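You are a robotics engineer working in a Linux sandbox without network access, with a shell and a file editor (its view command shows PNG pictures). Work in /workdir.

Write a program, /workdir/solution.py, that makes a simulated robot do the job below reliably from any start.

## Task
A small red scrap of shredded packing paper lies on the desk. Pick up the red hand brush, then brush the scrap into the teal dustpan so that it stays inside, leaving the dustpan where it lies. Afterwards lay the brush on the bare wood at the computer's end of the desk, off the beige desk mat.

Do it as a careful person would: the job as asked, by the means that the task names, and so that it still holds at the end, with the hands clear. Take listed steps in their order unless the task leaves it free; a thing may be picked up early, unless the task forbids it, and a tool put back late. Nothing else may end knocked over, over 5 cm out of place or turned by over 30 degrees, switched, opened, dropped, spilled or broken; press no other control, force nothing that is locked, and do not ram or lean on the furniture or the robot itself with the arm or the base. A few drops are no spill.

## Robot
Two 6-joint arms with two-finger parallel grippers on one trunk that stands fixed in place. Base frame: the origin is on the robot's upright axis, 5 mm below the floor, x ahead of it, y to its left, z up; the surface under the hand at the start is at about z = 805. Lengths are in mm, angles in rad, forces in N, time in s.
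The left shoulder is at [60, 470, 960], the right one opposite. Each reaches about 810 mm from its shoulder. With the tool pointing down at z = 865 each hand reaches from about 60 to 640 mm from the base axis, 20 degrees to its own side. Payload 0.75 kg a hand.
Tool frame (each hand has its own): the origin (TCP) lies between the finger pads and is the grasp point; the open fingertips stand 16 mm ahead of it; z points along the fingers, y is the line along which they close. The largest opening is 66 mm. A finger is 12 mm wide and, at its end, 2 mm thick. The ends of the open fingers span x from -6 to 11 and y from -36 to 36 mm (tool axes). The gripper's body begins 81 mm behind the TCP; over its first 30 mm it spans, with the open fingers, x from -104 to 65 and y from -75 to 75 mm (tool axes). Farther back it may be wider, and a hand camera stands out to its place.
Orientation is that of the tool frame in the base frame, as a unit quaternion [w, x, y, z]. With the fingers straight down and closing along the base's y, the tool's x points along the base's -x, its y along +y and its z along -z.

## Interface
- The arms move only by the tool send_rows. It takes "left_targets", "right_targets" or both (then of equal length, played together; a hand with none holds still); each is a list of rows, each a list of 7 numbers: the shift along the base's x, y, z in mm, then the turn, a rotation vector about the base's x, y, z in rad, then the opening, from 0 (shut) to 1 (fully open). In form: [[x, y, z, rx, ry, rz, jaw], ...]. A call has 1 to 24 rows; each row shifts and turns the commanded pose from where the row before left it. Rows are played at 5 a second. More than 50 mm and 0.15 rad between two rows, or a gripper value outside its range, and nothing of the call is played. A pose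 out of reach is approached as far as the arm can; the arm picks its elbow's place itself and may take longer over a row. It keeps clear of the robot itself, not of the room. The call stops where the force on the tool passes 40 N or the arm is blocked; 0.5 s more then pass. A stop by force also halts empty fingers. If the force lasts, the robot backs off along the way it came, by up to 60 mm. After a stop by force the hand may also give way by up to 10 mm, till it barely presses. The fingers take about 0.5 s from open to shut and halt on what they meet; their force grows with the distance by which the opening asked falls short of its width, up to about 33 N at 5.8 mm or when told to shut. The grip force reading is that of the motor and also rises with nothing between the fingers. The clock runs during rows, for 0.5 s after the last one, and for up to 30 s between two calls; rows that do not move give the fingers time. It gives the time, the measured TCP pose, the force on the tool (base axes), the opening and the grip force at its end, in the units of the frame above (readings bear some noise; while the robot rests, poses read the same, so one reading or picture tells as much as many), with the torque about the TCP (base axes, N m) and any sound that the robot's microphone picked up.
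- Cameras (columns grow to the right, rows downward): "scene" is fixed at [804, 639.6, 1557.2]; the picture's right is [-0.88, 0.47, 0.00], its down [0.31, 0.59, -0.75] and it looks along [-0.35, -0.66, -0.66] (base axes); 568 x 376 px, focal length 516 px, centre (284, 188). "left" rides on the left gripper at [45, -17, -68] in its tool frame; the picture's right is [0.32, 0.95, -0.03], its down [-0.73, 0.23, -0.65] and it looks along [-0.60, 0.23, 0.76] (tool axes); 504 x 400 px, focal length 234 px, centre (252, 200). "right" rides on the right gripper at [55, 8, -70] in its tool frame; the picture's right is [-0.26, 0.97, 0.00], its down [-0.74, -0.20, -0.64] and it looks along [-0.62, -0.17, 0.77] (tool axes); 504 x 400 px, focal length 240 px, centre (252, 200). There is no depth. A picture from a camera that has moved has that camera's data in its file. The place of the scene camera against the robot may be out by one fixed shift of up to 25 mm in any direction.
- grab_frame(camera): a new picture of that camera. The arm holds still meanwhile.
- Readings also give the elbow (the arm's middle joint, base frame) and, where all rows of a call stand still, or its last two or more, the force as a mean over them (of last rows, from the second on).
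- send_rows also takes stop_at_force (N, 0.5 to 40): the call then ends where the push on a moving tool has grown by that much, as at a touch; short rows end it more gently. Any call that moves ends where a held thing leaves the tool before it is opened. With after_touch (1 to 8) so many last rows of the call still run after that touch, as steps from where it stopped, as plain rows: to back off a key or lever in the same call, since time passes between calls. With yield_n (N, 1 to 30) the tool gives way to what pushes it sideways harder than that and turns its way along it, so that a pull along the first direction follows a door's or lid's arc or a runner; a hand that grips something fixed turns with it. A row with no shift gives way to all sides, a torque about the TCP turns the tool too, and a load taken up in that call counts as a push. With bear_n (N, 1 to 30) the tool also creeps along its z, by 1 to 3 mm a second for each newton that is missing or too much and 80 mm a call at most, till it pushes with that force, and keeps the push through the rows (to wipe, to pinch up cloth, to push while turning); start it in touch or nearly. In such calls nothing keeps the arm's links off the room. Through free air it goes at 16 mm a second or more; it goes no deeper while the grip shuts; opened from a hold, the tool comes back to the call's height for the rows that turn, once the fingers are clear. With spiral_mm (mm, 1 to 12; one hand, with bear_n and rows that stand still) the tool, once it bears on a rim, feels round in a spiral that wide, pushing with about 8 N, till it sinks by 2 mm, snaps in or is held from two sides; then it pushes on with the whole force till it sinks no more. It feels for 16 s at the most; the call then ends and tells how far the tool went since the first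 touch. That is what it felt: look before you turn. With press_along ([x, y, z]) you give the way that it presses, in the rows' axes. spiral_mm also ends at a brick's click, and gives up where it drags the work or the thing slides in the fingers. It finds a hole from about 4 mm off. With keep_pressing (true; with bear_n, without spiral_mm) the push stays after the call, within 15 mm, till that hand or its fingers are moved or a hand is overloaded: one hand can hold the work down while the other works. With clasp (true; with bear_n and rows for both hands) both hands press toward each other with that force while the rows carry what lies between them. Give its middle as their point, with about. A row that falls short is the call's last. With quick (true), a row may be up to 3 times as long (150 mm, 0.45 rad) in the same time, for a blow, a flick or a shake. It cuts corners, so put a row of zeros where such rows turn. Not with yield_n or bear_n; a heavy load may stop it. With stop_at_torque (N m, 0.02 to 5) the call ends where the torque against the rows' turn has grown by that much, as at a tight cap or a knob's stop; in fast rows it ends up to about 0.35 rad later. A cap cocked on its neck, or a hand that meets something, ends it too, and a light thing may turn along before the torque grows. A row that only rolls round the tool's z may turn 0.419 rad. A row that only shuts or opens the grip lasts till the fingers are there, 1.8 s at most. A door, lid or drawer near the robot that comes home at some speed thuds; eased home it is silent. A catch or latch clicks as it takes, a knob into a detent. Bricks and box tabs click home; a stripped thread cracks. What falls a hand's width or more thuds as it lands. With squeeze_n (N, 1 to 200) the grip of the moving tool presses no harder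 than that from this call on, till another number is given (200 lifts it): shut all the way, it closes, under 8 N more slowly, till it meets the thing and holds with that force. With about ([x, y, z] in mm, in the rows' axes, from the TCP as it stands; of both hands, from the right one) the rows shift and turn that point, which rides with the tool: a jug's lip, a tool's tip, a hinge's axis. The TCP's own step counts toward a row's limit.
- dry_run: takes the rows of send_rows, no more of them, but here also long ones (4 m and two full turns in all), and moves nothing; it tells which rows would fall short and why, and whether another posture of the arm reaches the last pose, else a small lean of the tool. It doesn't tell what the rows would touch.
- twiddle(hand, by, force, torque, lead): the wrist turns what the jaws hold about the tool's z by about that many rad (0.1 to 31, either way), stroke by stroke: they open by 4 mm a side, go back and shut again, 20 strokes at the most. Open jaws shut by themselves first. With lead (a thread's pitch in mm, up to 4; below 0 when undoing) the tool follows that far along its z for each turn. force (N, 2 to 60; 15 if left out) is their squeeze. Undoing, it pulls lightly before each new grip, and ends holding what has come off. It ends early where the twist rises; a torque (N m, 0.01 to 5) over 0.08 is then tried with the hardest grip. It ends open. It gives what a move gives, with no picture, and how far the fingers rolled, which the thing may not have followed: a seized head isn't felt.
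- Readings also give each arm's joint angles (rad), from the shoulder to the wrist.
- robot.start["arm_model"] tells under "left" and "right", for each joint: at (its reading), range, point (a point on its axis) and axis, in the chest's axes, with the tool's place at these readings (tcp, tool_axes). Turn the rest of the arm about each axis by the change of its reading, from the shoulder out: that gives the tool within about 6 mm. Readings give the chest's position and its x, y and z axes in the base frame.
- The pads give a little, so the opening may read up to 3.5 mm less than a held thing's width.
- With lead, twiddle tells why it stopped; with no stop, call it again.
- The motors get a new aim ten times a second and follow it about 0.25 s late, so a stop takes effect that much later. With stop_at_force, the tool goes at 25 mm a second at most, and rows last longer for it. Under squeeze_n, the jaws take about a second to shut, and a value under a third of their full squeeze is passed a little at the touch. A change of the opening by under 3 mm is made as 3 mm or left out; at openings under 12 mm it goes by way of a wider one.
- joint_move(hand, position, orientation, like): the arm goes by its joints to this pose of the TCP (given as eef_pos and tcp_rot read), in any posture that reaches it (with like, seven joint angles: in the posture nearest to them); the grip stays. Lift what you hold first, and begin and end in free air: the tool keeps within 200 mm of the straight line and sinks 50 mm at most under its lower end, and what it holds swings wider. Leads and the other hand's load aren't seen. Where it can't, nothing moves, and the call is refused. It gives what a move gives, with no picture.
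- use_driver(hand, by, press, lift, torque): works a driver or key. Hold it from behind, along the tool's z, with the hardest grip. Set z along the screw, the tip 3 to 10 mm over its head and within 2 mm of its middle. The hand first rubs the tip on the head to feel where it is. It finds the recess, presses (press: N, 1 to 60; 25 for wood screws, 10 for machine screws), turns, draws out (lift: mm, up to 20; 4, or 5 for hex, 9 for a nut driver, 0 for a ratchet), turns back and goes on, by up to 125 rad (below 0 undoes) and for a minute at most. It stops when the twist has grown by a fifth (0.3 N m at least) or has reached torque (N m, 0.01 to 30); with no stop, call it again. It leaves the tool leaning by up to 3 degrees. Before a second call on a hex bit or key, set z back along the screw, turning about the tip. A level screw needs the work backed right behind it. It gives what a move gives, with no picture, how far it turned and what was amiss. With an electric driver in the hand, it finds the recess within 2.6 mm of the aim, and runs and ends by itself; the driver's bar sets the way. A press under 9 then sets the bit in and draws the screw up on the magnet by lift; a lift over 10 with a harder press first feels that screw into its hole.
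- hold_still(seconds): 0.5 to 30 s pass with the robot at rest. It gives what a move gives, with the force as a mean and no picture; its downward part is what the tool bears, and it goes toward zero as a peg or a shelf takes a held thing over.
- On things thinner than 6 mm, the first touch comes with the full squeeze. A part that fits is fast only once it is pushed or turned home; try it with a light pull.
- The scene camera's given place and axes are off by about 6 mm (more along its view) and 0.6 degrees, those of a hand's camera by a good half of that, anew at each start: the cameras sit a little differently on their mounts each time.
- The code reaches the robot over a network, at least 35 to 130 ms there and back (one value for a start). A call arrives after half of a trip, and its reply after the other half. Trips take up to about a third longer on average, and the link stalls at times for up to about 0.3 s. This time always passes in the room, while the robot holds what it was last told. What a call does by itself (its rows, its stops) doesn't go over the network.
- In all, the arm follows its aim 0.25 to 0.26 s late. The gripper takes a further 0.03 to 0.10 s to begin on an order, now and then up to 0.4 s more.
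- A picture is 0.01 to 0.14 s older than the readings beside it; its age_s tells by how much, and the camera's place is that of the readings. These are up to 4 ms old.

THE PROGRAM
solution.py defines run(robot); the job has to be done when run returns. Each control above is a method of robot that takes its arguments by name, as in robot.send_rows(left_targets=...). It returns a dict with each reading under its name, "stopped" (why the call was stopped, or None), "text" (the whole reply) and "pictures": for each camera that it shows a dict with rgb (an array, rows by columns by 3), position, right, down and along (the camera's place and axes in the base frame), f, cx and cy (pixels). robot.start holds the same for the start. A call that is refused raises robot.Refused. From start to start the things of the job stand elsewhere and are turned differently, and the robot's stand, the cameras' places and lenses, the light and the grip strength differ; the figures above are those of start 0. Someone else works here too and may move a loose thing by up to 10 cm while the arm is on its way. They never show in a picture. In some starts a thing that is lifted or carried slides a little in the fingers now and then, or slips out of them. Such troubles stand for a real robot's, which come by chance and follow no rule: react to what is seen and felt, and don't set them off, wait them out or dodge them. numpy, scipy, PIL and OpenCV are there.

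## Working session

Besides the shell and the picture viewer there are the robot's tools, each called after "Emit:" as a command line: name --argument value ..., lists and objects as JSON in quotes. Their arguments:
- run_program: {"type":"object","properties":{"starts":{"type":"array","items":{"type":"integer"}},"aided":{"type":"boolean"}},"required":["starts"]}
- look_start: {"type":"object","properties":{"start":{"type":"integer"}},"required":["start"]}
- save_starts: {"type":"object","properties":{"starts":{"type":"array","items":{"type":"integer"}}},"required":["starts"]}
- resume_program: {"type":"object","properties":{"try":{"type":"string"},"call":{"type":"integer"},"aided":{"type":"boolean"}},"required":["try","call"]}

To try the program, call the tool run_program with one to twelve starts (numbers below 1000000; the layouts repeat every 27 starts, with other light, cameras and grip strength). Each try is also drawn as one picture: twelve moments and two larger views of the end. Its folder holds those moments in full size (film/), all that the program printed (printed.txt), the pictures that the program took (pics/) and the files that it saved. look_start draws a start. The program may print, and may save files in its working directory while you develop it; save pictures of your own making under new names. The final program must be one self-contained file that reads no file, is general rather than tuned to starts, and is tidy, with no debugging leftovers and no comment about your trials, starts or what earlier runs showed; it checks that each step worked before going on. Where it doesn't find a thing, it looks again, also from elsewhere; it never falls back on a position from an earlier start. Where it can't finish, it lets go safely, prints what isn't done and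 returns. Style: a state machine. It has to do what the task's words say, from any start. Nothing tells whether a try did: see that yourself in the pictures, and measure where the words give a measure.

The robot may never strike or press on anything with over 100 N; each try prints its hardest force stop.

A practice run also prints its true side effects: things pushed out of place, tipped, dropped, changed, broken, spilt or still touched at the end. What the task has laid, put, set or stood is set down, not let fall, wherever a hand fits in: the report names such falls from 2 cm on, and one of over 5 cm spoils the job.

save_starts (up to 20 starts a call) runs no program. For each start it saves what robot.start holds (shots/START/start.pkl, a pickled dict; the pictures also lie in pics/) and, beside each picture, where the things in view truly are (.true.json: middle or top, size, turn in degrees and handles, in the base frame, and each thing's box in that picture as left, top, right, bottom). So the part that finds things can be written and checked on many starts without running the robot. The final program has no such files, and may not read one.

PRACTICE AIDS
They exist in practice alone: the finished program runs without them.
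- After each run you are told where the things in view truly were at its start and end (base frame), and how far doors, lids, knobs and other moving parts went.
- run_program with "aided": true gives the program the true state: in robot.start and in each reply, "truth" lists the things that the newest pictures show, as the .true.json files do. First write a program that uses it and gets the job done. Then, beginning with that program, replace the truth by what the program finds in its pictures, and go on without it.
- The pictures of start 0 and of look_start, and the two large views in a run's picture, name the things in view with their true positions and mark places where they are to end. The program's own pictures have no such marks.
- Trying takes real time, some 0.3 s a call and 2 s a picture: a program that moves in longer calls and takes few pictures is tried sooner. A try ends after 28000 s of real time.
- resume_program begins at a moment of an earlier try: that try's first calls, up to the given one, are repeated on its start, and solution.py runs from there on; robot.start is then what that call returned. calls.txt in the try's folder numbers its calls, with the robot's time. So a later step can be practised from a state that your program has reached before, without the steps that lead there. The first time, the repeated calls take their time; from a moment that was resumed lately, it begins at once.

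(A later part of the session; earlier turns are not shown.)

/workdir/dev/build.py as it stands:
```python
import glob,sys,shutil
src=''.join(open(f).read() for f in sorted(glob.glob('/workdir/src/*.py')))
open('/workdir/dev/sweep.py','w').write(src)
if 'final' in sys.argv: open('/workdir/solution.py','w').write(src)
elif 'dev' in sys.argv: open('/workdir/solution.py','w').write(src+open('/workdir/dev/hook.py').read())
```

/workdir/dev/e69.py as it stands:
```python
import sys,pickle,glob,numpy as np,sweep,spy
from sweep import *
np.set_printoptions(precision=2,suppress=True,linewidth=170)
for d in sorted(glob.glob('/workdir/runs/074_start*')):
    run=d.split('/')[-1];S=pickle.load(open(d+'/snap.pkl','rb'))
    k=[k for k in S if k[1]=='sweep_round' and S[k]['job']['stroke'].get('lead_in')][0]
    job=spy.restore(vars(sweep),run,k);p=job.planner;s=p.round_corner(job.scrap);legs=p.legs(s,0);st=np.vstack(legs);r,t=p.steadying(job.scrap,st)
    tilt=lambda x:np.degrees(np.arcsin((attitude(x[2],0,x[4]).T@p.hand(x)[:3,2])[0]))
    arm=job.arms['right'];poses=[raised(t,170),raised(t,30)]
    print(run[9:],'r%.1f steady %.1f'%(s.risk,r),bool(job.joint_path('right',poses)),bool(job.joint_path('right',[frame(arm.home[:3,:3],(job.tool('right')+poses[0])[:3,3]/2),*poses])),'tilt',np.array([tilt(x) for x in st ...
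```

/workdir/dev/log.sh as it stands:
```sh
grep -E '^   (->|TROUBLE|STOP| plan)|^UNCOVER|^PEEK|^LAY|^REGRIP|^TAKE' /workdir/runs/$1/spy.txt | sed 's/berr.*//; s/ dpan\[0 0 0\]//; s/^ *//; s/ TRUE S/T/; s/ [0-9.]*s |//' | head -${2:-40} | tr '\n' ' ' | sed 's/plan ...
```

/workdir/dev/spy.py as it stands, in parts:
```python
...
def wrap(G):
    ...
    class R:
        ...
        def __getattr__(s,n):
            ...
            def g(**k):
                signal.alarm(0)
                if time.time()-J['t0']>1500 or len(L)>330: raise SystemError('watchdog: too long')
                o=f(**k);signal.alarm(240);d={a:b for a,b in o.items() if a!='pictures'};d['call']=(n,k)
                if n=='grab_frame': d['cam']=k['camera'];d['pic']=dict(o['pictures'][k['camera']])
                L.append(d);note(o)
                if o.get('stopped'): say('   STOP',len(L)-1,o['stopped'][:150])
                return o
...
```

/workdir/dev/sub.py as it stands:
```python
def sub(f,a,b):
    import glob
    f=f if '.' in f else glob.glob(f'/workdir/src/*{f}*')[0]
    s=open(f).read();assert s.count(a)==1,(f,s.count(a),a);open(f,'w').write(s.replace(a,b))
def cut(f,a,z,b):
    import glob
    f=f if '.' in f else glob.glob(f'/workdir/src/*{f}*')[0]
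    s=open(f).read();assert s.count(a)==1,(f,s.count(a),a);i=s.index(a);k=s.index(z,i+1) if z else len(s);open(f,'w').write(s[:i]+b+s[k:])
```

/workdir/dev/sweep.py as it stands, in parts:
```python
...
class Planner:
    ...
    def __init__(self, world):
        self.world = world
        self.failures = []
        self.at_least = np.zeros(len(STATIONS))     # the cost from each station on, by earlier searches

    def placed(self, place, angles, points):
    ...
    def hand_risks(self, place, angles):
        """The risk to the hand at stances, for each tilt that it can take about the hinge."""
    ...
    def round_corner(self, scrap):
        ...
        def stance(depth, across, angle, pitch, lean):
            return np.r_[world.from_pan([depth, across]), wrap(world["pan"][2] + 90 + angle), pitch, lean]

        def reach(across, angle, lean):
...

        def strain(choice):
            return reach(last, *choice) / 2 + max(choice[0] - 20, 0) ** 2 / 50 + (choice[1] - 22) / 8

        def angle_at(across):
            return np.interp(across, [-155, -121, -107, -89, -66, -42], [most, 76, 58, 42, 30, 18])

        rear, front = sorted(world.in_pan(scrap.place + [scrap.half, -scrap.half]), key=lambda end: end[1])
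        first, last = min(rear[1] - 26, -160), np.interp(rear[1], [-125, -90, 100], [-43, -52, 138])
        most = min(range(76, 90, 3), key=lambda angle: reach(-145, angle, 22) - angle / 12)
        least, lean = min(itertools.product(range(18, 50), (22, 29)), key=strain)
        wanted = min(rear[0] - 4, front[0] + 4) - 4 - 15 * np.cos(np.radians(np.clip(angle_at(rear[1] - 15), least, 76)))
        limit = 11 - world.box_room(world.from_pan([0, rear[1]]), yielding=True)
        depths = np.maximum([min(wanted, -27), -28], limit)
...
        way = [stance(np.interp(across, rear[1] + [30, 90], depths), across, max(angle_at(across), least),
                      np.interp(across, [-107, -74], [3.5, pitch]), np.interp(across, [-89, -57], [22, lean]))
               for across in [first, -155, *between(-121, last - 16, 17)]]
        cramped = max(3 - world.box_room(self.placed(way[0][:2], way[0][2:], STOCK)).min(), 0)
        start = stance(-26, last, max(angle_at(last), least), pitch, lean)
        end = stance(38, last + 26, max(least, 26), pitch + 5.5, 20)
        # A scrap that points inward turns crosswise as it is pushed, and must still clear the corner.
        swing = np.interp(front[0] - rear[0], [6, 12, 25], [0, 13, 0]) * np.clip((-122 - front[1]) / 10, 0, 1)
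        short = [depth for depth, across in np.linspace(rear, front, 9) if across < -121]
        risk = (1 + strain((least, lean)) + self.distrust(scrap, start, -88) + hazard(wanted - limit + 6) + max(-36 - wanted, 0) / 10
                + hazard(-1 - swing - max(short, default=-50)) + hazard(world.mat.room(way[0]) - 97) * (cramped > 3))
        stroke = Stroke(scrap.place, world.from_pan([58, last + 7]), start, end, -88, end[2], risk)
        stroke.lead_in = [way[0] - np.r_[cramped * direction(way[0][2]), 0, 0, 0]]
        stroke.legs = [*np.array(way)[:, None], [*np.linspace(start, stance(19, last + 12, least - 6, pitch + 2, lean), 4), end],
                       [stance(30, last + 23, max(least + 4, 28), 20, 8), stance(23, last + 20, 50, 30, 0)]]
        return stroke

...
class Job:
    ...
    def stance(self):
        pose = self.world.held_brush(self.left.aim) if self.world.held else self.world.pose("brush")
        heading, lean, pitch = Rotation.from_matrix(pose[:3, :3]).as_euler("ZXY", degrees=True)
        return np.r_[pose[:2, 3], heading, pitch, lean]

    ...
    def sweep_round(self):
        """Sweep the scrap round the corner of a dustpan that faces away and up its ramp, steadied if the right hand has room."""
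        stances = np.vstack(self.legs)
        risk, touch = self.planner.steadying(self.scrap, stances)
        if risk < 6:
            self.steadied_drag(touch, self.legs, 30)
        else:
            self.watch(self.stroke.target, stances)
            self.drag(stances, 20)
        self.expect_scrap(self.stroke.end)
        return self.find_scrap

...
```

```bash
cd /workdir/dev && cp -r ../src src_075 && cat > ed.py <<'E'
from sub import *
sub('plan','''        pitch = 4.5 + 1.5 * (sum(bool(failure.lead_in) for _, failure in self.failures) % 3)
''','')
sub('plan','np.interp(across, [-107, -74], [3.5, pitch])','np.interp(across, [-121, -74], [4, 10])')
sub('plan','least), pitch, lean)\n        end = stance(38, last + 26, max(least, 26), pitch + 5.5, 20)','least), 10, lean)\n        over = stance(19, last + 12, least - 6, (7, 10, 5)[self.rounds % 3], lean)\n        end = stance(38, last + 26, max(least, 26), 11, 20)')
sub('plan','stance(19, last + 12, least - 6, pitch + 2, lean), 4)','over, 4)')
sub('plan','''        self.failures = []
''','''        self.failures = []
        self.rounds = 0     # strokes made round the corner
''')
sub('plan','[-43, -52, 138]','[-45, -56, 134]')
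sub('plan','''        def reach(across, angle, lean):
            return self.hand_risks(*np.split(stance(-26, across, angle, 4, lean), [2])).min()
''','''        def reach(across, angle, lean):
            return self.hand_risks(*np.split(stance(-26, across, angle, pitch_at(across), lean), [2])).min()
''')
sub('plan','np.interp(across, [-121, -74], [4, 10])','pitch_at(across)')
sub('plan','''        def reach(across,''','''        def pitch_at(across):
            return np.interp(across, [-121, -74], [4, 10])

        def reach(across,''')
sub('job','''        stances = np.vstack(self.legs)
        risk, touch''','''        self.planner.rounds += 1
        stances = np.vstack(self.legs)
        risk, touch''')
sub('spy.py','c>=3 or','c>=2 or')
sub('spy.py','>1500 or','>1050 or')
E
python ed.py; python build.py dev; touch EARLY; python e69.py
```

```text
704 r2.0 steady 0.7 True True tilt [50 51 42 25 19 19 22 24 24 22 20 17 33 40] hand [0 0 0 0 0 0 0 0 0 0 0 0 0 0] [1 3 7 5 3 3 4 1 1 1 6 5 7]
705 r1.8 steady 1.9 True True tilt [50 60 60 40 30 40 41 61 58 53 52 36 61 60] hand [0 0 0 0 0 0 0 0 0 0 0 0 0 1] [ 2  2  8  6  5  4 10  2  2  1 11 10 14]
715 r2.0 steady 0.1 True True tilt [60 70 61 40 35 40 41 62 61 55 52 38 61 60] hand [0 0 0 0 0 0 0 0 0 0 0 0 0 1] [ 3  3  8  6  5  4 11  1  2  1 11  9 14]
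718 r1.8 steady 0.1 True True tilt [43 60 70 42 31 30 30 31 30 30 30 30 40 60] hand [0 0 1 0 0 0 0 0 0 0 0 0 0 1] [ 4  3  7  6  3  3  4  1  1  1  6  4 11]
721 r1.0 steady 0.1 False True tilt [53 58 51 33 25 24 23 24 23 22 20 24 33 49] hand [0 0 0 0 0 0 0 0 0 0 0 0 0 0] [2 2 5 5 3 3 3 1 1 1 5 4 8]
725 r3.6 steady 0.1 True True tilt [49 54 42 30 40 43 60 60 52 50 44 43 70 60] hand [0 0 0 0 0 0 1 1 0 0 0 0 1 1] [ 2  5  8  8  5  9  1  3  1  2  5  8 10]
726 r1.2 steady 1.6 True True tilt [28 35 27 20 15 16 17 23 21 21 20 15 27 33] hand [0 0 0 0 0 0 0 0 0 0 0 0 0 0] [2 3 5 4 3 3 4 1 1 1 7 5 7]
727 r2.6 steady 1.2 True True tilt [51 60 60 33 30 30 30 40 35 33 33 30 41 50] hand [0 0 0 0 0 0 0 0 0 0 0 0 0 0] [2 2 8 5 4 4 6 2 1 1 8 5 9]
```

Emit:
run_program --starts '[813,840,796,823,806,833,808,802]' --aided true

```text
start 813: the program ran to its end; ended at 219 s after 100 calls; force stops 0; side effects: hand brush is still touched; picture: runs/076_start813/film.png
truly, at the start (base frame, mm): hand brush middle [458.0, 174.0, 845.0], turned -91.0 degrees; paper shred middle [339.0, -84.0, 804.0], turned -8.0 degrees; dustpan top [609.0, -170.0, 808.0], turned -5.0 degrees; computer glass door middle [531.0, -477.0, 928.0], turned to 0.0 degrees (shut 0.0, open 100.0); dustpan middle [571.0, -167.0, 835.0], turned -5.0 degrees
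truly, at the end (base frame, mm): hand brush middle [653.0, -91.0, 905.0], turned -45.0 degrees; paper shred middle [697.0, -134.0, 810.0], turned -105.0 degrees; dustpan top [607.0, -175.0, 808.0], turned -6.0 degrees; standing desk right end top [543.0, -88.0, 803.0], turned -91.0 degrees; dustpan middle [570.0, -171.0, 835.0], turned -6.0 degrees; mini radio tuning dial middle [847.0, 102.0, 1014.0], turned to 0.0 degrees (shut 0.0, open 270.0); computer glass door middle [531.0, -477.0, 928.0], turned to 0.0 degrees (shut 0.0, open 100.0); keycap box middle [883.0, -81.0, 857.0], turned -95.0 degrees; mini radio middle [887.0, 125.0, 999.0], turned -91.0 degrees; mouse scroll wheel middle [639.0, 279.0, 833.0], turned to 0.0 degrees (shut 0.0, open 360.0); mouse middle [612.0, 292.0, 826.0], turned -103.0 degrees; toadstool figure middle [882.0, 125.0, 1103.0], turned -71.0 degrees; spare keyboard middle [830.0, 256.0, 893.0], turned -91.0 degrees; elephant plush middle [828.0, -470.0, 1239.0]
truly, parts that move: computer glass door turns from 0 (shut) to 100 (open) degrees: 0 at the start, 0 to 0 on the way, 0 at the end; desk keyboard second control key slides from 0 (shut) to 4 (open) mm: -0 at the start, -0 to -0 on the way, -0 at the end; desk keyboard menu key slides from 0 (shut) to 4 (open) mm: -0 at the start, -0 to -0 on the way, -0 at the end; desk keyboard second shift key slides from 0 (shut) to 4 (open) mm: -0 at the start, -0 to -0 on the way, -0 at the end; desk keyboard enter key slides from 0 (shut) to 4 (open) mm: -0 at the start, -0 to -0 on the way, -0 at the end; desk keyboard semicolon key slides from 0 (shut) to 4 (open) mm: -0 at the start, -0 to -0 on the way, -0 at the end; desk keyboard backslash key slides from 0 (shut) to 4 (open)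 mm: -0 at the start, -0 to -0 on the way, -0 at the end; desk keyboard function key slides from 0 (shut) to 4 (open) mm: -0 at the start, -0 to -0 on the way, -0 at the end
strokes 4 troubles 0 t 218.4 wall 1050 cpu 37
R(robot))
         ~~~~^^^^^^^^^^
  File "solution.py", line 1797, in run
    state = state()
  File "/workdir

start 840: the program ran to its end; ended at 218 s after 96 calls; force stops 0; side effects: hand brush is still touched; picture: runs/076_start840/film.png
truly, at the start (base frame, mm): hand brush middle [458.0, 174.0, 845.0], turned -91.0 degrees; paper shred middle [339.0, -84.0, 804.0], turned -8.0 degrees; dustpan top [609.0, -170.0, 808.0], turned -5.0 degrees; standing desk right end top [543.0, -88.0, 803.0], turned -91.0 degrees; desk standing height button middle [273.0, -215.0, 740.0], slid to -0.0 (shut 0.0, open 2.0); computer glass door middle [531.0, -477.0, 928.0], turned to 0.0 degrees (shut 0.0, open 100.0); desk sitting height button middle [274.0, -186.0, 740.0], slid to -0.0 (shut 0.0, open 2.0); desk down button middle [274.0, -157.0, 740.0], slid to -0.0 (shut 0.0, open 2.0); desk up button middle [275.0, -128.0, 740.0], slid to -0.0 (shut 0.0, open 2.0); dustpan middle [571.0, -167.0, 835.0], turned -5.0 degrees; mouse middle [612.0, 292.0, 826.0], turned -103.0 degrees; desk keyboard second control key middle [605.0, 439.0, 832.0], slid to -0.0 (shut 0.0, open 4.0)
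truly, at the end (base frame, mm): hand brush middle [646.0, -87.0, 904.0], turned -44.0 degrees; paper shred middle [686.0, -152.0, 809.0], turned 75.0 degrees; dustpan top [606.0, -177.0, 808.0], turned -4.0 degrees; standing desk right end top [543.0, -88.0, 803.0], turned -91.0 degrees; dustpan middle [569.0, -174.0, 835.0], turned -4.0 degrees; mini radio tuning dial middle [847.0, 102.0, 1014.0], turned to 0.0 degrees (shut 0.0, open 270.0); computer glass door middle [531.0, -477.0, 928.0], turned to 0.0 degrees (shut 0.0, open 100.0); keycap box middle [882.0, -80.0, 857.0], turned -95.0 degrees; mini radio middle [887.0, 125.0, 999.0], turned -91.0 degrees; mouse middle [612.0, 292.0, 826.0], turned -103.0 degrees; toadstool figure middle [882.0, 125.0, 1103.0], turned -71.0 degrees; spare keyboard middle [830.0, 256.0, 893.0], turned -91.0 degrees; computer middle [760.0, -502.0, 913.0], turned -91.0 degrees; elephant plush middle [828.0, -470.0, 1239.0]
truly, parts that move: desk standing height button slides from 0 (shut) to 2 (open) mm: -0 at the start, -0 to -0 on the way, -0 at the end; computer glass door turns from 0 (shut) to 100 (open) degrees: 0 at the start, 0 to 0 on the way, 0 at the end; desk sitting height button slides from 0 (shut) to 2 (open) mm: -0 at the start, -0 to -0 on the way, -0 at the end; desk down button slides from 0 (shut) to 2 (open) mm: -0 at the start, -0 to -0 on the way, -0 at the end; desk up button slides from 0 (shut) to 2 (open) mm: -0 at the start, -0 to -0 on the way, -0 at the end; desk keyboard second control key slides from 0 (shut) to 4 (open) mm: -0 at the start, -0 to -0 on the way, -0 at the end; desk keyboard menu key slides from 0 (shut) to 4 (open) mm: -0 at the start, -0 to -0 on the way, -0 at the end; desk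 keyboard second shift key slides from 0 (shut) to 4 (open) mm: -0 at the start, -0 to -0 on the way, -0 at the end
strokes 4 troubles 0 t 217.8 wall 1060 cpu 40
 not self.spot_scrap(self.suspects()):
           ~~~~~~~~~~~~~~~^^^^^^^^^^^^^^^^^
  File "solution.py", line

start 796: the program ran to its end; ended at 216 s after 91 calls; force stops 0; side effects: dustpan is still touched; hand brush is still touched; picture: runs/076_start796/film.png
truly, at the start (base frame, mm): hand brush middle [449.0, 126.0, 832.0], turned -95.0 degrees; paper shred middle [325.0, -43.0, 792.0], turned -66.0 degrees; dustpan top [544.0, -227.0, 795.0], turned -10.0 degrees; standing desk right end top [517.0, -142.0, 790.0], turned -95.0 degrees; mouse middle [610.0, 234.0, 813.0], turned -107.0 degrees; desk down button middle [245.0, -193.0, 727.0], slid to -0.0 (shut 0.0, open 2.0); desk sitting height button middle [243.0, -222.0, 727.0], slid to -0.0 (shut 0.0, open 2.0); dustpan middle [506.0, -221.0, 822.0], turned -10.0 degrees; computer glass door middle [481.0, -529.0, 916.0], turned to 0.0 degrees (shut 0.0, open 100.0); desk keyboard second control key middle [612.0, 381.0, 820.0], slid to -0.0 (shut 0.0, open 4.0)
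truly, at the end (base frame, mm): hand brush middle [593.0, -154.0, 893.0], turned -50.0 degrees; paper shred middle [629.0, -207.0, 797.0], turned -98.0 degrees; dustpan top [547.0, -226.0, 796.0], turned -10.0 degrees; standing desk right end top [517.0, -142.0, 791.0], turned -95.0 degrees; dustpan middle [509.0, -220.0, 822.0], turned -10.0 degrees; computer glass door middle [481.0, -529.0, 916.0], turned to 0.0 degrees (shut 0.0, open 100.0); keycap box middle [850.0, -152.0, 845.0], turned -94.0 degrees; mini radio power button middle [840.0, 17.0, 968.0], slid to -0.0 (shut 0.0, open 2.0); mouse scroll wheel middle [637.0, 219.0, 821.0], turned to -0.0 degrees (shut 0.0, open 360.0); mouse middle [610.0, 234.0, 814.0], turned -107.0 degrees; mini radio middle [874.0, 50.0, 987.0], turned -95.0 degrees; computer middle [708.0, -569.0, 900.0], turned -95.0 degrees; spare keyboard middle [825.0, 184.0, 880.0], turned -95.0 degrees
truly, parts that move: desk down button slides from 0 (shut) to 2 (open) mm: -0 at the start, -0 to -0 on the way, -0 at the end; desk sitting height button slides from 0 (shut) to 2 (open) mm: -0 at the start, -0 to -0 on the way, -0 at the end; computer glass door turns from 0 (shut) to 100 (open) degrees: 0 at the start, 0 to 0 on the way, 0 at the end; desk keyboard second control key slides from 0 (shut) to 4 (open) mm: -0 at the start, -0 to -0 on the way, -0 at the end; desk keyboard menu key slides from 0 (shut) to 4 (open) mm: -0 at the start, -0 to -0 on the way, -0 at the end; desk keyboard second shift key slides from 0 (shut) to 4 (open) mm: -0 at the start, -0 to -0 on the way, -0 at the end; desk keyboard enter key slides from 0 (shut) to 4 (open) mm: -0 at the start, -0 to -0 on the way, -0 at the end; desk keyboard function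 key slides from 0 (shut) to 4 (open) mm: -0 at the start, -0 to -0 on the way, -0 at the end
strokes 4 troubles 0 t 216.4 wall 1058 cpu 56
~~~~~~~~~~~~~~^^^^^^^^^^^^^^^^^^^^^^
  File "solution.py", line 1405, in steadied_drag
    self.move("right",

start 823: the program ran to its end; ended at 219 s after 89 calls; force stops 0; side effects: dustpan is still touched; hand brush is still touched; picture: runs/076_start823/film.png
truly, at the start (base frame, mm): hand brush middle [449.0, 126.0, 832.0], turned -95.0 degrees; paper shred middle [325.0, -43.0, 792.0], turned -66.0 degrees; dustpan top [543.0, -228.0, 795.0], turned -10.0 degrees; standing desk right end top [517.0, -142.0, 790.0], turned -95.0 degrees; mouse middle [610.0, 233.0, 813.0], turned -107.0 degrees; dustpan middle [506.0, -221.0, 822.0], turned -10.0 degrees; desk standing height button middle [240.0, -251.0, 727.0], slid to -0.0 (shut 0.0, open 2.0); desk keyboard second control key middle [613.0, 380.0, 820.0], slid to -0.0 (shut 0.0, open 4.0); computer glass door middle [481.0, -529.0, 916.0], turned to 0.0 degrees (shut 0.0, open 100.0)
truly, at the end (base frame, mm): hand brush middle [596.0, -150.0, 892.0], turned -50.0 degrees; dustpan top [545.0, -226.0, 796.0], turned -10.0 degrees; standing desk right end top [517.0, -142.0, 791.0], turned -95.0 degrees; dustpan middle [508.0, -220.0, 822.0], turned -10.0 degrees; computer glass door middle [481.0, -529.0, 916.0], turned to 0.0 degrees (shut 0.0, open 100.0); keycap box middle [850.0, -153.0, 845.0], turned -94.0 degrees; mouse scroll wheel middle [637.0, 218.0, 821.0], turned to -0.0 degrees (shut 0.0, open 360.0); mouse middle [610.0, 233.0, 814.0], turned -107.0 degrees; computer middle [707.0, -569.0, 900.0], turned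 -95.0 degrees; spare keyboard middle [825.0, 184.0, 880.0], turned -95.0 degrees
truly, parts that move: desk standing height button slides from 0 (shut) to 2 (open) mm: -0 at the start, -0 to -0 on the way, -0 at the end; desk keyboard second control key slides from 0 (shut) to 4 (open) mm: -0 at the start, -0 to -0 on the way, -0 at the end; computer glass door turns from 0 (shut) to 100 (open) degrees: 0 at the start, 0 to 0 on the way, 0 at the end; desk keyboard menu key slides from 0 (shut) to 4 (open) mm: -0 at the start, -0 to -0 on the way, -0 at the end; desk keyboard second shift key slides from 0 (shut) to 4 (open) mm: -0 at the start, -0 to -0 on the way, -0 at the end; desk keyboard enter key slides from 0 (shut) to 4 (open) mm: -0 at the start, -0 to -0 on the way, -0 at the end; desk keyboard function key slides from 0 (shut) to 4 (open) mm: -0 at the start, -0 to -0 on the way, -0 at the end; desk keyboard backslash key slides from 0 (shut) to 4 (open) mm: -0 at the start, -0 to -0 on the way, -0 at the end
strokes 4 troubles 0 t 218.7 wall 1072 cpu 61
~~~~~~~~~~~~~~^^^^^^^^^^^^^^^^^^^^^^
  File "solution.py", line 1405, in steadied_drag
    self.move("right",

start 806: the program ran to its end; ended at 199 s after 100 calls; force stops 0; side effects: hand brush is still touched; picture: runs/076_start806/film.png
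truly, at the start (base frame, mm): hand brush middle [442.0, 166.0, 840.0], turned -93.0 degrees; paper shred middle [322.0, 22.0, 799.0], turned 75.0 degrees; dustpan top [546.0, -173.0, 803.0], turned -21.0 degrees; standing desk right end top [520.0, -98.0, 798.0], turned -93.0 degrees; dustpan middle [511.0, -159.0, 830.0], turned -21.0 degrees; computer glass door middle [497.0, -487.0, 923.0], turned to 0.0 degrees (shut 0.0, open 100.0)
truly, at the end (base frame, mm): hand brush middle [607.0, -103.0, 903.0], turned -59.0 degrees; dustpan top [544.0, -170.0, 803.0], turned -19.0 degrees; standing desk right end top [520.0, -98.0, 798.0], turned -93.0 degrees; dustpan middle [509.0, -157.0, 830.0], turned -19.0 degrees; computer glass door middle [497.0, -487.0, 923.0], turned to 0.0 degrees (shut 0.0, open 100.0); mini radio tuning dial middle [829.0, 83.0, 1009.0], turned to 0.0 degrees (shut 0.0, open 270.0); keycap box middle [852.0, -105.0, 852.0], turned -100.0 degrees; mini radio middle [870.0, 105.0, 994.0], turned -93.0 degrees; mouse middle [599.0, 280.0, 821.0], turned -105.0 degrees; toadstool figure middle [865.0, 105.0, 1098.0], turned -73.0 degrees; computer middle [725.0, -519.0, 908.0], turned -93.0 degrees; spare keyboard middle [816.0, 238.0, 888.0], turned -93.0 degrees; elephant plush middle [794.0, -488.0, 1234.0]
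truly, parts that move: computer glass door turns from 0 (shut) to 100 (open) degrees: 0 at the start, 0 to 0 on the way, 0 at the end; desk keyboard second control key slides from 0 (shut) to 4 (open) mm: -0 at the start, -0 to -0 on the way, -0 at the end; desk keyboard menu key slides from 0 (shut) to 4 (open) mm: -0 at the start, -0 to -0 on the way, -0 at the end; desk keyboard second shift key slides from 0 (shut) to 4 (open) mm: -0 at the start, -0 to -0 on the way, -0 at the end; desk keyboard enter key slides from 0 (shut) to 4 (open) mm: -0 at the start, -0 to -0 on the way, -0 at the end; desk keyboard backslash key slides from 0 (shut) to 4 (open) mm: -0 at the start, -0 to -0 on the way, -0 at the end; desk keyboard function key slides from 0 (shut) to 4 (open) mm: -0 at the start, -0 to -0 on the way, -0 at the end; mini radio tuning dial turns from 0 (shut) to 270 (open) degrees: 0 at the start, 0 to 0 on the way, 0 at the end
Not done: the scrap is not in the dustpan.
Not done: the brush has not been seen to lie on the bare wood.
strokes 4 troubles 0 t 198.5 wall 938 cpu 38
   -> S?  TRUE S[-17 -58 a70 t0] dpan[-2 2 2] berr[-1 -2 z-2 y-0.2] gap 61/58 grip[-260 0 60] w21.6

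start 833: the program ran to its end; ended at 243 s after 116 calls; force stops 0; side effects: hand brush is still touched; picture: runs/076_start833/film.png
truly, at the start (base frame, mm): hand brush middle [442.0, 166.0, 840.0], turned -93.0 degrees; paper shred middle [322.0, 22.0, 799.0], turned 75.0 degrees; dustpan top [546.0, -173.0, 803.0], turned -21.0 degrees; dustpan middle [511.0, -159.0, 830.0], turned -21.0 degrees; mouse middle [599.0, 280.0, 821.0], turned -105.0 degrees; computer glass door middle [497.0, -487.0, 923.0], turned to 0.0 degrees (shut 0.0, open 100.0)
truly, at the end (base frame, mm): hand brush middle [616.0, -99.0, 903.0], turned -61.0 degrees; paper shred middle [715.0, -146.0, 800.0], turned 63.0 degrees; dustpan top [545.0, -173.0, 804.0], turned -21.0 degrees; standing desk right end top [520.0, -98.0, 799.0], turned -93.0 degrees; dustpan middle [510.0, -159.0, 831.0], turned -21.0 degrees; mini radio tuning dial middle [829.0, 83.0, 1010.0], turned to 0.0 degrees (shut 0.0, open 270.0); mini radio middle [870.0, 105.0, 995.0], turned -93.0 degrees; mouse middle [599.0, 280.0, 822.0], turned -105.0 degrees; keycap box middle [860.0, -113.0, 853.0], turned -96.0 degrees; spare keyboard middle [816.0, 238.0, 889.0], turned -93.0 degrees; computer glass door middle [497.0, -487.0, 923.0], turned to 0.0 degrees (shut 0.0, open 100.0); elephant plush middle [794.0, -488.0, 1234.0]
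truly, parts that move: computer glass door turns from 0 (shut) to 100 (open) degrees: 0 at the start, 0 to 0 on the way, 0 at the end; desk keyboard second shift key slides from 0 (shut) to 4 (open) mm: -0 at the start, -0 to -0 on the way, -0 at the end; desk keyboard enter key slides from 0 (shut) to 4 (open) mm: -0 at the start, -0 to -0 on the way, -0 at the end; desk keyboard backslash key slides from 0 (shut) to 4 (open) mm: -0 at the start, -0 to -0 on the way, -0 at the end; desk keyboard backspace key slides from 0 (shut) to 4 (open) mm: -0 at the start, -0 to -0 on the way, -0 at the end; desk keyboard close-bracket key slides from 0 (shut) to 4 (open) mm: -0 at the start, -0 to -0 on the way, -0 at the end; mini radio tuning dial turns from 0 (shut) to 270 (open) degrees: 0 at the start, 0 to 0 on the way, 0 at the end; desk keyboard equals key slides from 0 (shut) to 4 (open) mm: -0 at the start, -0 to -0 on the way, -0 at the end
Not done: the scrap is not in the dustpan.
Not done: the brush has not been seen to lie on the bare wood.
strokes 4 troubles 0 t 243.1 wall 1034 cpu 44
   -> S[-15 -87]  TRUE S[-15 -86 a84 t0] dpan[-1 0 0] berr[4 -2 z-1 y-0.3] gap 62/66 grip[-258 -1 59] w21.6

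start 808: the program ran to its end; ended at 211 s after 106 calls; force stops 0; side effects: hand brush is still touched; picture: runs/076_start808/film.png
truly, at the start (base frame, mm): hand brush middle [417.0, 164.0, 847.0], turned -90.0 degrees; paper shred middle [323.0, -169.0, 807.0], turned -1.0 degrees; dustpan top [587.0, -173.0, 810.0], turned 0.0 degrees; standing desk right end top [506.0, -98.0, 805.0], turned -90.0 degrees; computer glass door middle [498.0, -487.0, 930.0], turned to 0.0 degrees (shut 0.0, open 100.0); dustpan middle [549.0, -173.0, 837.0], turned 0.0 degrees; mouse middle [570.0, 283.0, 828.0], turned -102.0 degrees
truly, at the end (base frame, mm): hand brush middle [621.0, -86.0, 911.0], turned -40.0 degrees; dustpan top [587.0, -174.0, 810.0], turned -1.0 degrees; standing desk right end top [506.0, -98.0, 805.0], turned -90.0 degrees; dustpan middle [550.0, -173.0, 837.0], turned -1.0 degrees; computer glass door middle [498.0, -487.0, 930.0], turned to 0.0 degrees (shut 0.0, open 100.0); mini radio tuning dial middle [807.0, 96.0, 1016.0], turned to 0.0 degrees (shut 0.0, open 270.0); mini radio power button middle [815.0, 85.0, 982.0], slid to -0.0 (shut 0.0, open 2.0); mini radio middle [847.0, 120.0, 1001.0], turned -90.0 degrees; keycap box middle [848.0, -95.0, 859.0], turned -87.0 degrees; monitor power button middle [796.0, 200.0, 1017.0], slid to -0.0 (shut 0.0, open 2.0); toadstool figure middle [842.0, 120.0, 1105.0], turned -70.0 degrees; mouse middle [570.0, 283.0, 828.0], turned -102.0 degrees; spare keyboard middle [788.0, 250.0, 895.0], turned -90.0 degrees; computer middle [728.0, -509.0, 915.0], turned -90.0 degrees
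truly, parts that move: computer glass door turns from 0 (shut) to 100 (open) degrees: 0 at the start, 0 to 0 on the way, 0 at the end; desk keyboard second control key slides from 0 (shut) to 4 (open) mm: -0 at the start, -0 to -0 on the way, -0 at the end; desk keyboard second shift key slides from 0 (shut) to 4 (open) mm: -0 at the start, -0 to -0 on the way, -0 at the end; desk keyboard enter key slides from 0 (shut) to 4 (open) mm: -0 at the start, -0 to -0 on the way, -0 at the end; desk keyboard backslash key slides from 0 (shut) to 4 (open) mm: -0 at the start, -0 to -0 on the way, -0 at the end; mini radio tuning dial turns from 0 (shut) to 270 (open) degrees: 0 at the start, 0 to 0 on the way, 0 at the end; desk keyboard backspace key slides from 0 (shut) to 4 (open) mm: -0 at the start, -0 to -0 on the way, -0 at the end; mini radio power button slides from 0 (shut) to 2 (open) mm: -0 at the start, -0 to -0 on the way, -0 at the end
Not done: the scrap is not in the dustpan.
Not done: the brush has not been seen to lie on the bare wood.
strokes 5 troubles 0 t 210.2 wall 1018 cpu 37
   -> S?  TRUE S[-5 -74 a79 t0] dpan[1 0 -1] berr[-2 -1 z-2 y-0.6] gap 26/38 grip[-260 0 61] w21.6

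start 802: the program ran to its end; ended at 223 s after 72 calls; force stops 0; side effects: hand brush is still touched; picture: runs/076_start802/film.png
truly, at the start (base frame, mm): hand brush middle [418.0, 144.0, 839.0], turned -95.0 degrees; paper shred middle [282.0, -150.0, 799.0], turned -43.0 degrees; dustpan top [494.0, -204.0, 802.0], turned -2.0 degrees; standing desk right end top [485.0, -124.0, 797.0], turned -95.0 degrees; dustpan middle [456.0, -203.0, 829.0], turned -2.0 degrees; computer glass door middle [447.0, -511.0, 922.0], turned to 0.0 degrees (shut 0.0, open 100.0); mouse middle [580.0, 251.0, 820.0], turned -107.0 degrees
truly, at the end (base frame, mm): 
truly, parts that move: computer glass door turns from 0 (shut) to 100 (open) degrees: 0 at the start, 0 to 0 on the way, 0 at the end; desk keyboard second control key slides from 0 (shut) to 4 (open) mm: -0 at the start, -0 to -0 on the way, -0 at the end; desk keyboard menu key slides from 0 (shut) to 4 (open) mm: -0 at the start, -0 to -0 on the way, -0 at the end; desk keyboard second shift key slides from 0 (shut) to 4 (open) mm: -0 at the start, -0 to -0 on the way, -0 at the end; desk keyboard function key slides from 0 (shut) to 4 (open) mm: -0 at the start, -0 to -0 on the way, -0 at the end; monitor power button slides from 0 (shut) to 2 (open) mm: -0 at the start, -0 to -0 on the way, -0 at the end; desk keyboard slash key slides from 0 (shut) to 4 (open) mm: -0 at the start, -0 to -0 on the way, -0 at the end; desk keyboard quote key slides from 0 (shut) to 4 (open) mm: -0 at the start, -0 to -0 on the way, -0 at the end
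strokes 5 troubles 0 t 223.1 wall 1051 cpu 115

    self.move("left", [self.planner.hand(stance) for stance in np.vstack(legs)], speed)
    ~~~~~~~~~^^^^^^^^
```

```bash
cd /workdir; ls dev | head -150; ls runs | tail -20; cp -r src dev/src_076; wc -l src/*
```

```text
EARLY
__pycache__
a.txt
again.py
b.txt
build.py
cal.py
camp.py
camp2.py
clog.sh
corner.py
crops.pkl
crops.py
data
data.py
e1.py
e10.py
e11.py
e12.py
e13.py
e14.py
e15.py
e16.py
e17.py
e18.py
e19.py
e2.py
e20.py
e21.py
e22.py
e23.py
e24.py
e25.py
e26.py
e27.py
e28.py
e29.py
e3.py
e30.py
e31.py
e32.py
e33.py
e34.py
e35.py
e36.py
e37.py
e38.py
e39.py
e4.py
e40.py
e41.py
e42.py
e43.py
e44.py
e45.py
e46.py
e47.py
e48.py
e49.py
e5.py
e50.py
e51.py
e52.py
e53.py
e54.py
e55.py
e56.py
e57.py
e58.py
e59.py
e6.py
e60.py
e61.py
e62.py
e63.py
e64.py
e65.py
e66.py
e67.py
e68.py
e69.py
e7.py
e70.py
e71.py
e72.py
e73.py
e74.py
e8.py
e9.py
ed.py
ex.py
foot.pkl
good_050.py
hook.py
hook2.py
hook3.py
jerr.pkl
jerr2.pkl
kin.py
lag.py
lat.pkl
lay.py
log.sh
m.png
m1.png
m2.png
mont.py
old_061.py
p1.py
p2.py
p3.py
p4.py
par.py
paths.py
pc.py
pics.py
pm.py
po.py
rake.py
rect.py
replay.py
res.py
rig.py
rl.py
shape.py
sn.py
spy.py
src_068
src_069
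src_071
src_074
src_075
sub.py
sweep.py
truth.py
tw.py
vlib.py
wlib.py
xlib.py
ylib.py
zlib_.py
074_start726
074_start727
075_start732
075_start742
075_start745
075_start748
075_start752
075_start754
075_start759
075_start779
075_start781
075_start786
076_start796
076_start802
076_start806
076_start808
076_start813
076_start823
076_start833
076_start840
   89 src/00_head.py
  114 src/10_arm.py
  160 src/20_view.py
  370 src/30_world.py
  529 src/40_plan.py
  542 src/50_job.py
 1804 total
```

```bash
cd /workdir/dev; for s in 813 840 796 823 806 833 808 802; do echo "== $s"; sh log.sh 076_start$s 14 | cut -c1-220; done
```

```text
== 813
-> S[410 -65] T[410 -62 a177 t0]  TAKE_HANDLE @21 t27 -> S[409 -65] T[410 -62 a177 t0]  
 plan 13.9 phi100/100 h-68 p4-4 r0 ->[255 -178] +3 -> S[258 -157] T[259 -156 a116 t0]  
 plan 12.1 phi8/8 h-11 p12-12 r2 ->[-22 -160] +2 -> S[-21 -165] T[-18 -165 a83 t0]  
 plan 8.4 CORNER phi-88/-93 h-73 p10-11 r2 ->[58 -38] +1 -> S[-14 -111] T[-13 -113 a68 t0] dpan[0 -4 0]  
 plan 9.2 CORNER phi-88/-93 h-73 p10-11 r3 ->[58 -39] +1 

== 840
-> S[409 -64] T[410 -62 a177 t0]  TAKE_HANDLE @21 t25 -> S[410 -65] T[410 -62 a177 t0]  
 plan 14.0 phi100/100 h-68 p4-4 r0 ->[255 -178] +3 -> S[254 -161] T[256 -159 a116 t0]  
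 plan 12.1 phi8/8 h-12 p12-12 r2 ->[-22 -160] +2 -> S[-25 -166] T[-23 -168 a104 t0]  
 plan 8.3 CORNER phi-88/-93 h-73 p10-11 r2 ->[58 -38] +1 -> S[-6 -93] T[-6 -90 a93 t0] dpan[-2 -6 0]  
 plan 9.0 CORNER phi-88/-91 h-72 p10-11 r3 ->[58 -44] +1 -> S[-13 -86] T[-11 -87 a92 t0] dpan[-5 -6 1]  
 plan 8.8 CORNER phi-88/-90 h-69 p10-11 r2 ->[58 -47] +1 

== 796
-> S[382 -144] T[381 -144 a124 t0]  TAKE_HANDLE @19 t24 -> S[382 -146] T[381 -144 a124 t0]  
 plan 12.2 phi88/88 h-83 p4-4 r0 ->[255 -178] +3 -> S[248 -178] T[248 -176 a96 t0]  
 plan 12.2 phi0/0 h-15 p12-12 r1 ->[-32 -146] +2 -> S[-32 -147] T[-31 -146 a83 t0]  
 plan 8.8 CORNER phi-88/-92 h-77 p10-11 r2 ->[58 -38] +1 -> S[-4 -66] T[-2 -67 a90 t0] dpan[1 1 0]  
 plan 9.0 CORNER phi-88/-93 h-78 p10-11 r3 ->[58 -35] +1 

== 823
-> S[380 -143] T[381 -144 a124 t0]  TAKE_HANDLE @19 t24 -> S[382 -146] T[381 -144 a124 t0]  
 plan 12.2 phi88/88 h-83 p4-4 r0 ->[255 -178] +3 -> S[248 -177] T[248 -175 a96 t0]  
 plan 11.6 phi0/0 h-12 p12-12 r1 ->[-32 -160] +2 -> S[-32 -160] T[-31 -160 a86 t0]  
 plan 8.6 CORNER phi-88/-93 h-78 p10-11 r2 ->[58 -38] +1 -> S[-3 -67] T[-2 -67 a87 t0] dpan[2 1 0]  
 plan 9.1 CORNER phi-88/-93 h-78 p10-11 r3 ->[58 -37] +1 

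== 806
-> S[411 -103] T[413 -101 a96 t0]  TAKE_HANDLE @19 t23 -> S[412 -103] T[413 -101 a96 t0]  
 plan 13.4 phi88/88 h-89 p10-10 r1 ->[255 -160] +3 -> S[248 -161] T[249 -161 a114 t0]  
 plan 11.2 phi0/0 h-21 p12-12 r1 ->[-15 -160] +2 -> S[-16 -168] T[-13 -168 a90 t0]  
 plan 8.5 CORNER phi-88/-88 h-83 p10-11 r3 ->[58 -38] +1 -> S[-12 -121] T[-12 -122 a74 t0] dpan[-2 -1 0]  
 plan 10.1 CORNER phi-88/-88 h-84 p10-11 r5 ->[58 -38] +1 -> S[-18 -113] T[-17 -113 a72 t0] dpan[-2 2 2]  
 plan 9.2 CORNER phi-88/-89 h-84 p10-11 r4 ->[58 -38] +1 -> S? T[-17 -58 a70 t0] dpan[-2 2 2]  

== 833
-> S[412 -101] T[413 -101 a96 t0]  TAKE_HANDLE @19 t24 -> S[412 -103] T[413 -101 a96 t0]  
 plan 13.5 phi88/88 h-83 p10-10 r1 ->[255 -178] +3 -> S[255 -178] T[258 -177 a122 t0]  
 plan 11.8 phi0/0 h-24 p12-12 r1 ->[-22 -160] +2 -> S[-25 -161] T[-24 -162 a86 t0]  
 plan 9.2 CORNER phi-88/-88 h-83 p10-11 r4 ->[58 -38] +1 -> S? T[-11 -85 a92 t0] dpan[-1 0 0]  REGRIP @70 t139 TAKE_HANDLE @80 t166 -> S[-16 -86] T[-15 -86 a84 t0] dpan[-1 0 0]  
 plan 8.5 CORNER phi-88/-88 h-84 p10-11 r3 ->[58 -47] +1 -> S[-15 -87] T[-15 -86 a84 t0] dpan[-1 0 0]  

== 808
-> S[398 -4] T[398 -4 a179 t0]  TAKE_HANDLE @19 t24 -> S[399 -4] T[398 -4 a179 t0]  
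 plan 21.9 phi100/100 h-41 p6-6 r1 ->[300 -160] +4 -> S[295 -145] T[294 -145 a140 t0]  
 plan 22.2 phi8/8 h0 p12-12 r1 ->[38 -178] +3 -> S[40 -171] T[294 -145 a140 t0]  
 plan 18.9 phi-15/-15 h4 p12-12 r5 ->[-15 -160] +2 -> S[-9 -165] T[-7 -163 a93 t0]  
 plan 13.3 CORNER phi-88/-94 h-69 p10-11 r7 ->[58 -38] +1 -> S[-7 -111] T[-6 -107 a84 t0]  
 plan 9.0 CORNER phi-88/-94 h-69 p10-11 r3 ->[58 -39] +1 -> S? T[-5 -74 a79 t0] dpan[1 0 -1]  

== 802
-> S[346 -47] T[347 -47 a139 t0]  TAKE_HANDLE @19 t24 -> S[347 -47] T[347 -47 a139 t0]  
 plan 15.2 phi88/88 h-67 p10-10 r3 ->[255 -84] +4 -> S[268 -81] T[262 -81 a139 t0] dpan[1 0 0]  
 plan 15.2 phi88/88 h-8 p10-10 r1 ->[255 -160] +4 -> S[257 -169] T[262 -81 a139 t0] dpan[1 0 0]  
 plan 12.8 phi88/88 h-86 p10-10 r1 ->[98 -178] +5 -> S[96 -174] T[262 -81 a139 t0] dpan[1 0 0]  
 plan 10.3 phi15/15 h-28 p12-12 r1 ->[-32 -146] +2 -> S[-39 -144] T[262 -81 a139 t0] dpan[1 0 0]  
 plan 8.5 phi-15/-15 h-69 p12-12 r1 ->[-48 -66] +3 
```

```bash
cd /workdir/dev; python e63.py 076.813:1 076.813:2 076.796:1 076.796:2 076.840:2 076.840:3 2>&1 | cut -c1-200
```

```text
076_start813 3 grip [-253.    0.   66.] deskerr 1
  57 r8 S-16,-166 a83 | B-34,-187 th84 tl22 c45 h74 | P-2,0 F-11 18 1
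  58 r2 S-14,-141 a81 | B-36,-141 th84 tl22 c46 h77 | P-2,0 F-11 19 3
  59 r2 S-11,-113 a74 | B-33,-106 th78 tl22 c44 h75 | P-2,0 F11 -20 -7
  60 r9 S-11,-111 a73 | B-27,-95 th61 tl23 c49 h88 | P-2,0 F14 -17 -3
  61 r7 S-11,-110 a73 | B-26,-83 th49 tl24 c52 h96 | P-2,0 F-20 17 0
  62 r5 S-12,-109 a68 | B-16,-55 th38 tl23 c54 h93 | P-2,0 F21 -16 -5
  63 r4 S-12,-109 a68 | B-16,-42 th31 tl24 c58 h102 | P-2,0 F-22 13 -1
  64 r24 S-12,-109 a68 | B29,-16 th33 tl26 c64 h118 | P-2,0 F1 0 -7
  65 r1 S-12,-109 a68 | B29,-17 th35 tl26 c65 h120 | P-2,0 F0 0 -7
  66 r24 S-12,-109 a68 | B-6,11 th48 tl28 c102 h177 | P-2,0 F14 -11 0
  67 r1 S-12,-109 a68 | B-8,8 th50 tl30 c106 h184 | P-2,0 F-17 16 -2
076_start813 3 grip [-256.   -0.   62.] deskerr 2
  82 r9 S-12,-111 a68 | B-32,-144 th83 tl22 c43 h69 | P0,-1 F-9 13 3
  83 r1 S-12,-111 a68 | B-32,-139 th83 tl22 c43 h71 | P0,-1 F-8 16 2
  84 r2 S-12,-108 a67 | B-30,-105 th77 tl22 c42 h69 | P0,-1 F11 -21 -7
  85 r9 S-12,-108 a67 | B-29,-99 th61 tl23 c47 h83 | P0,-1 F14 -18 -4
  86 r7 S-10,-104 a66 | B-29,-86 th49 tl23 c52 h92 | P0,-1 F-17 14 1
  87 r5 S-3,-83 a90 | B-18,-61 th38 tl23 c52 h88 | P0,-1 F22 -16 -5
  88 r4 S-4,-74 a84 | B-17,-48 th31 tl23 c56 h97 | P-1,-1 F-22 13 -1
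  89 r24 S15,-65 a86 | B17,-30 th33 tl27 c61 h113 | P-1,-1 F1 0 -7
  90 r3 S18,-66 a95 | B19,-31 th37 tl27 c61 h113 | P-1,-1 F-12 13 0
  91 r21 S48,-50 a79 | B-7,4 th50 tl28 c102 h177 | P-1,-1 F22 -19 -2
076_start796 13 grip [-257.    1.   65.] deskerr 0
  57 r8 S-30,-145 a83 | B-45,-166 th80 tl22 c45 h73 | P0,-1 F-12 24 1
  58 r3 S-29,-135 a81 | B-45,-135 th80 tl22 c45 h75 | P0,-1 F-11 23 4
  59 r1 S-25,-108 a77 | B-42,-105 th78 tl22 c46 h77 | P0,-1 F-11 24 3
  60 r8 S-25,-107 a75 | B-37,-94 th61 tl23 c49 h88 | P0,-1 F-1 2 -8
  61 r7 S-23,-102 a72 | B-33,-83 th49 tl24 c52 h96 | P0,-1 F-19 21 0
  62 r5 S-2,-67 a90 | B-15,-50 th37 tl23 c52 h89 | P0,-1 F23 -22 -6
  63 r4 S-2,-67 a90 | B-13,-39 th30 tl24 c57 h99 | P0,-1 F-25 20 -1
  64 r24 S-2,-67 a90 | B26,-18 th31 tl25 c60 h112 | P0,-1 F-1 2 -8
  65 r3 S-2,-67 a90 | B30,-16 th34 tl26 c64 h119 | P0,-1 F-2 3 -9
  66 r24 S-2,-67 a90 | B-7,7 th48 tl28 c101 h176 | P0,-1 F12 -13 -5
  67 r1 S-2,-67 a90 | B-9,7 th50 tl29 c104 h182 | P0,-1 F22 -25 -1
076_start796 13 grip [-256.    1.   61.] deskerr 3
  82 r8 S-1,-67 a90 | B-24,-144 th83 tl22 c44 h70 | P-1,0 F-9 25 3
  83 r1 S-1,-67 a90 | B-24,-140 th83 tl22 c44 h71 | P-1,0 F-10 25 3
  84 r2 S-1,-67 a90 | B-25,-106 th77 tl22 c42 h69 | P-1,0 F11 -25 -9
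  85 r9 S-1,-67 a90 | B-22,-97 th61 tl23 c48 h86 | P-1,0 F13 -21 -3
  86 r7 S-2,-67 a90 | B-22,-86 th48 tl24 c54 h96 | P-1,0 F-13 15 -3
  87 r5 S0,-54 a96 | B-9,-53 th36 tl23 c52 h86 | P-1,0 F22 -22 -6
  88 r5 S2,-51 a103 | B-8,-39 th29 tl23 c55 h94 | P-1,0 F-26 19 -1
  89 r24 S21,-54 a107 | B26,-20 th33 tl26 c60 h113 | P-1,0 F-1 3 -9
  90 r2 S24,-54 a108 | B28,-19 th35 tl27 c62 h117 | P-1,0 F-16 19 0
  91 r20 S56,-34 a92 | B-5,9 th50 tl28 c102 h175 | P-1,0 F21 -24 -3
076_start840 3 grip [-252.   -1.   61.] deskerr 4
  86 r9 S-8,-88 a92 | B-25,-143 th82 tl22 c41 h64 | P-3,0 F-10 20 2
  87 r1 S-8,-88 a92 | B-27,-142 th83 tl22 c42 h66 | P-3,0 F-10 20 2
  88 r2 S-8,-88 a92 | B-26,-105 th76 tl22 c41 h65 | P-3,0 F11 -22 -9
  89 r8 S-8,-88 a92 | B-23,-100 th63 tl23 c48 h82 | P-3,0 F12 -19 -3
  90 r6 S-8,-88 a92 | B-22,-90 th52 tl23 c50 h88 | P-3,0 F-16 16 0
  91 r4 S-8,-88 a92 | B-21,-75 th43 tl23 c51 h91 | P-3,0 F-17 15 -1
  92 r5 S-2,-49 a90 | B-6,-51 th33 tl23 c52 h86 | P-3,0 F22 -16 -6
  93 r21 S56,-31 a79 | B27,-34 th35 tl27 c63 h117 | P-3,0 F-2 5 -4
  94 r18 S56,-31 a79 | B-5,-3 th50 tl27 c101 h172 | P-3,0 F22 -19 -3
```

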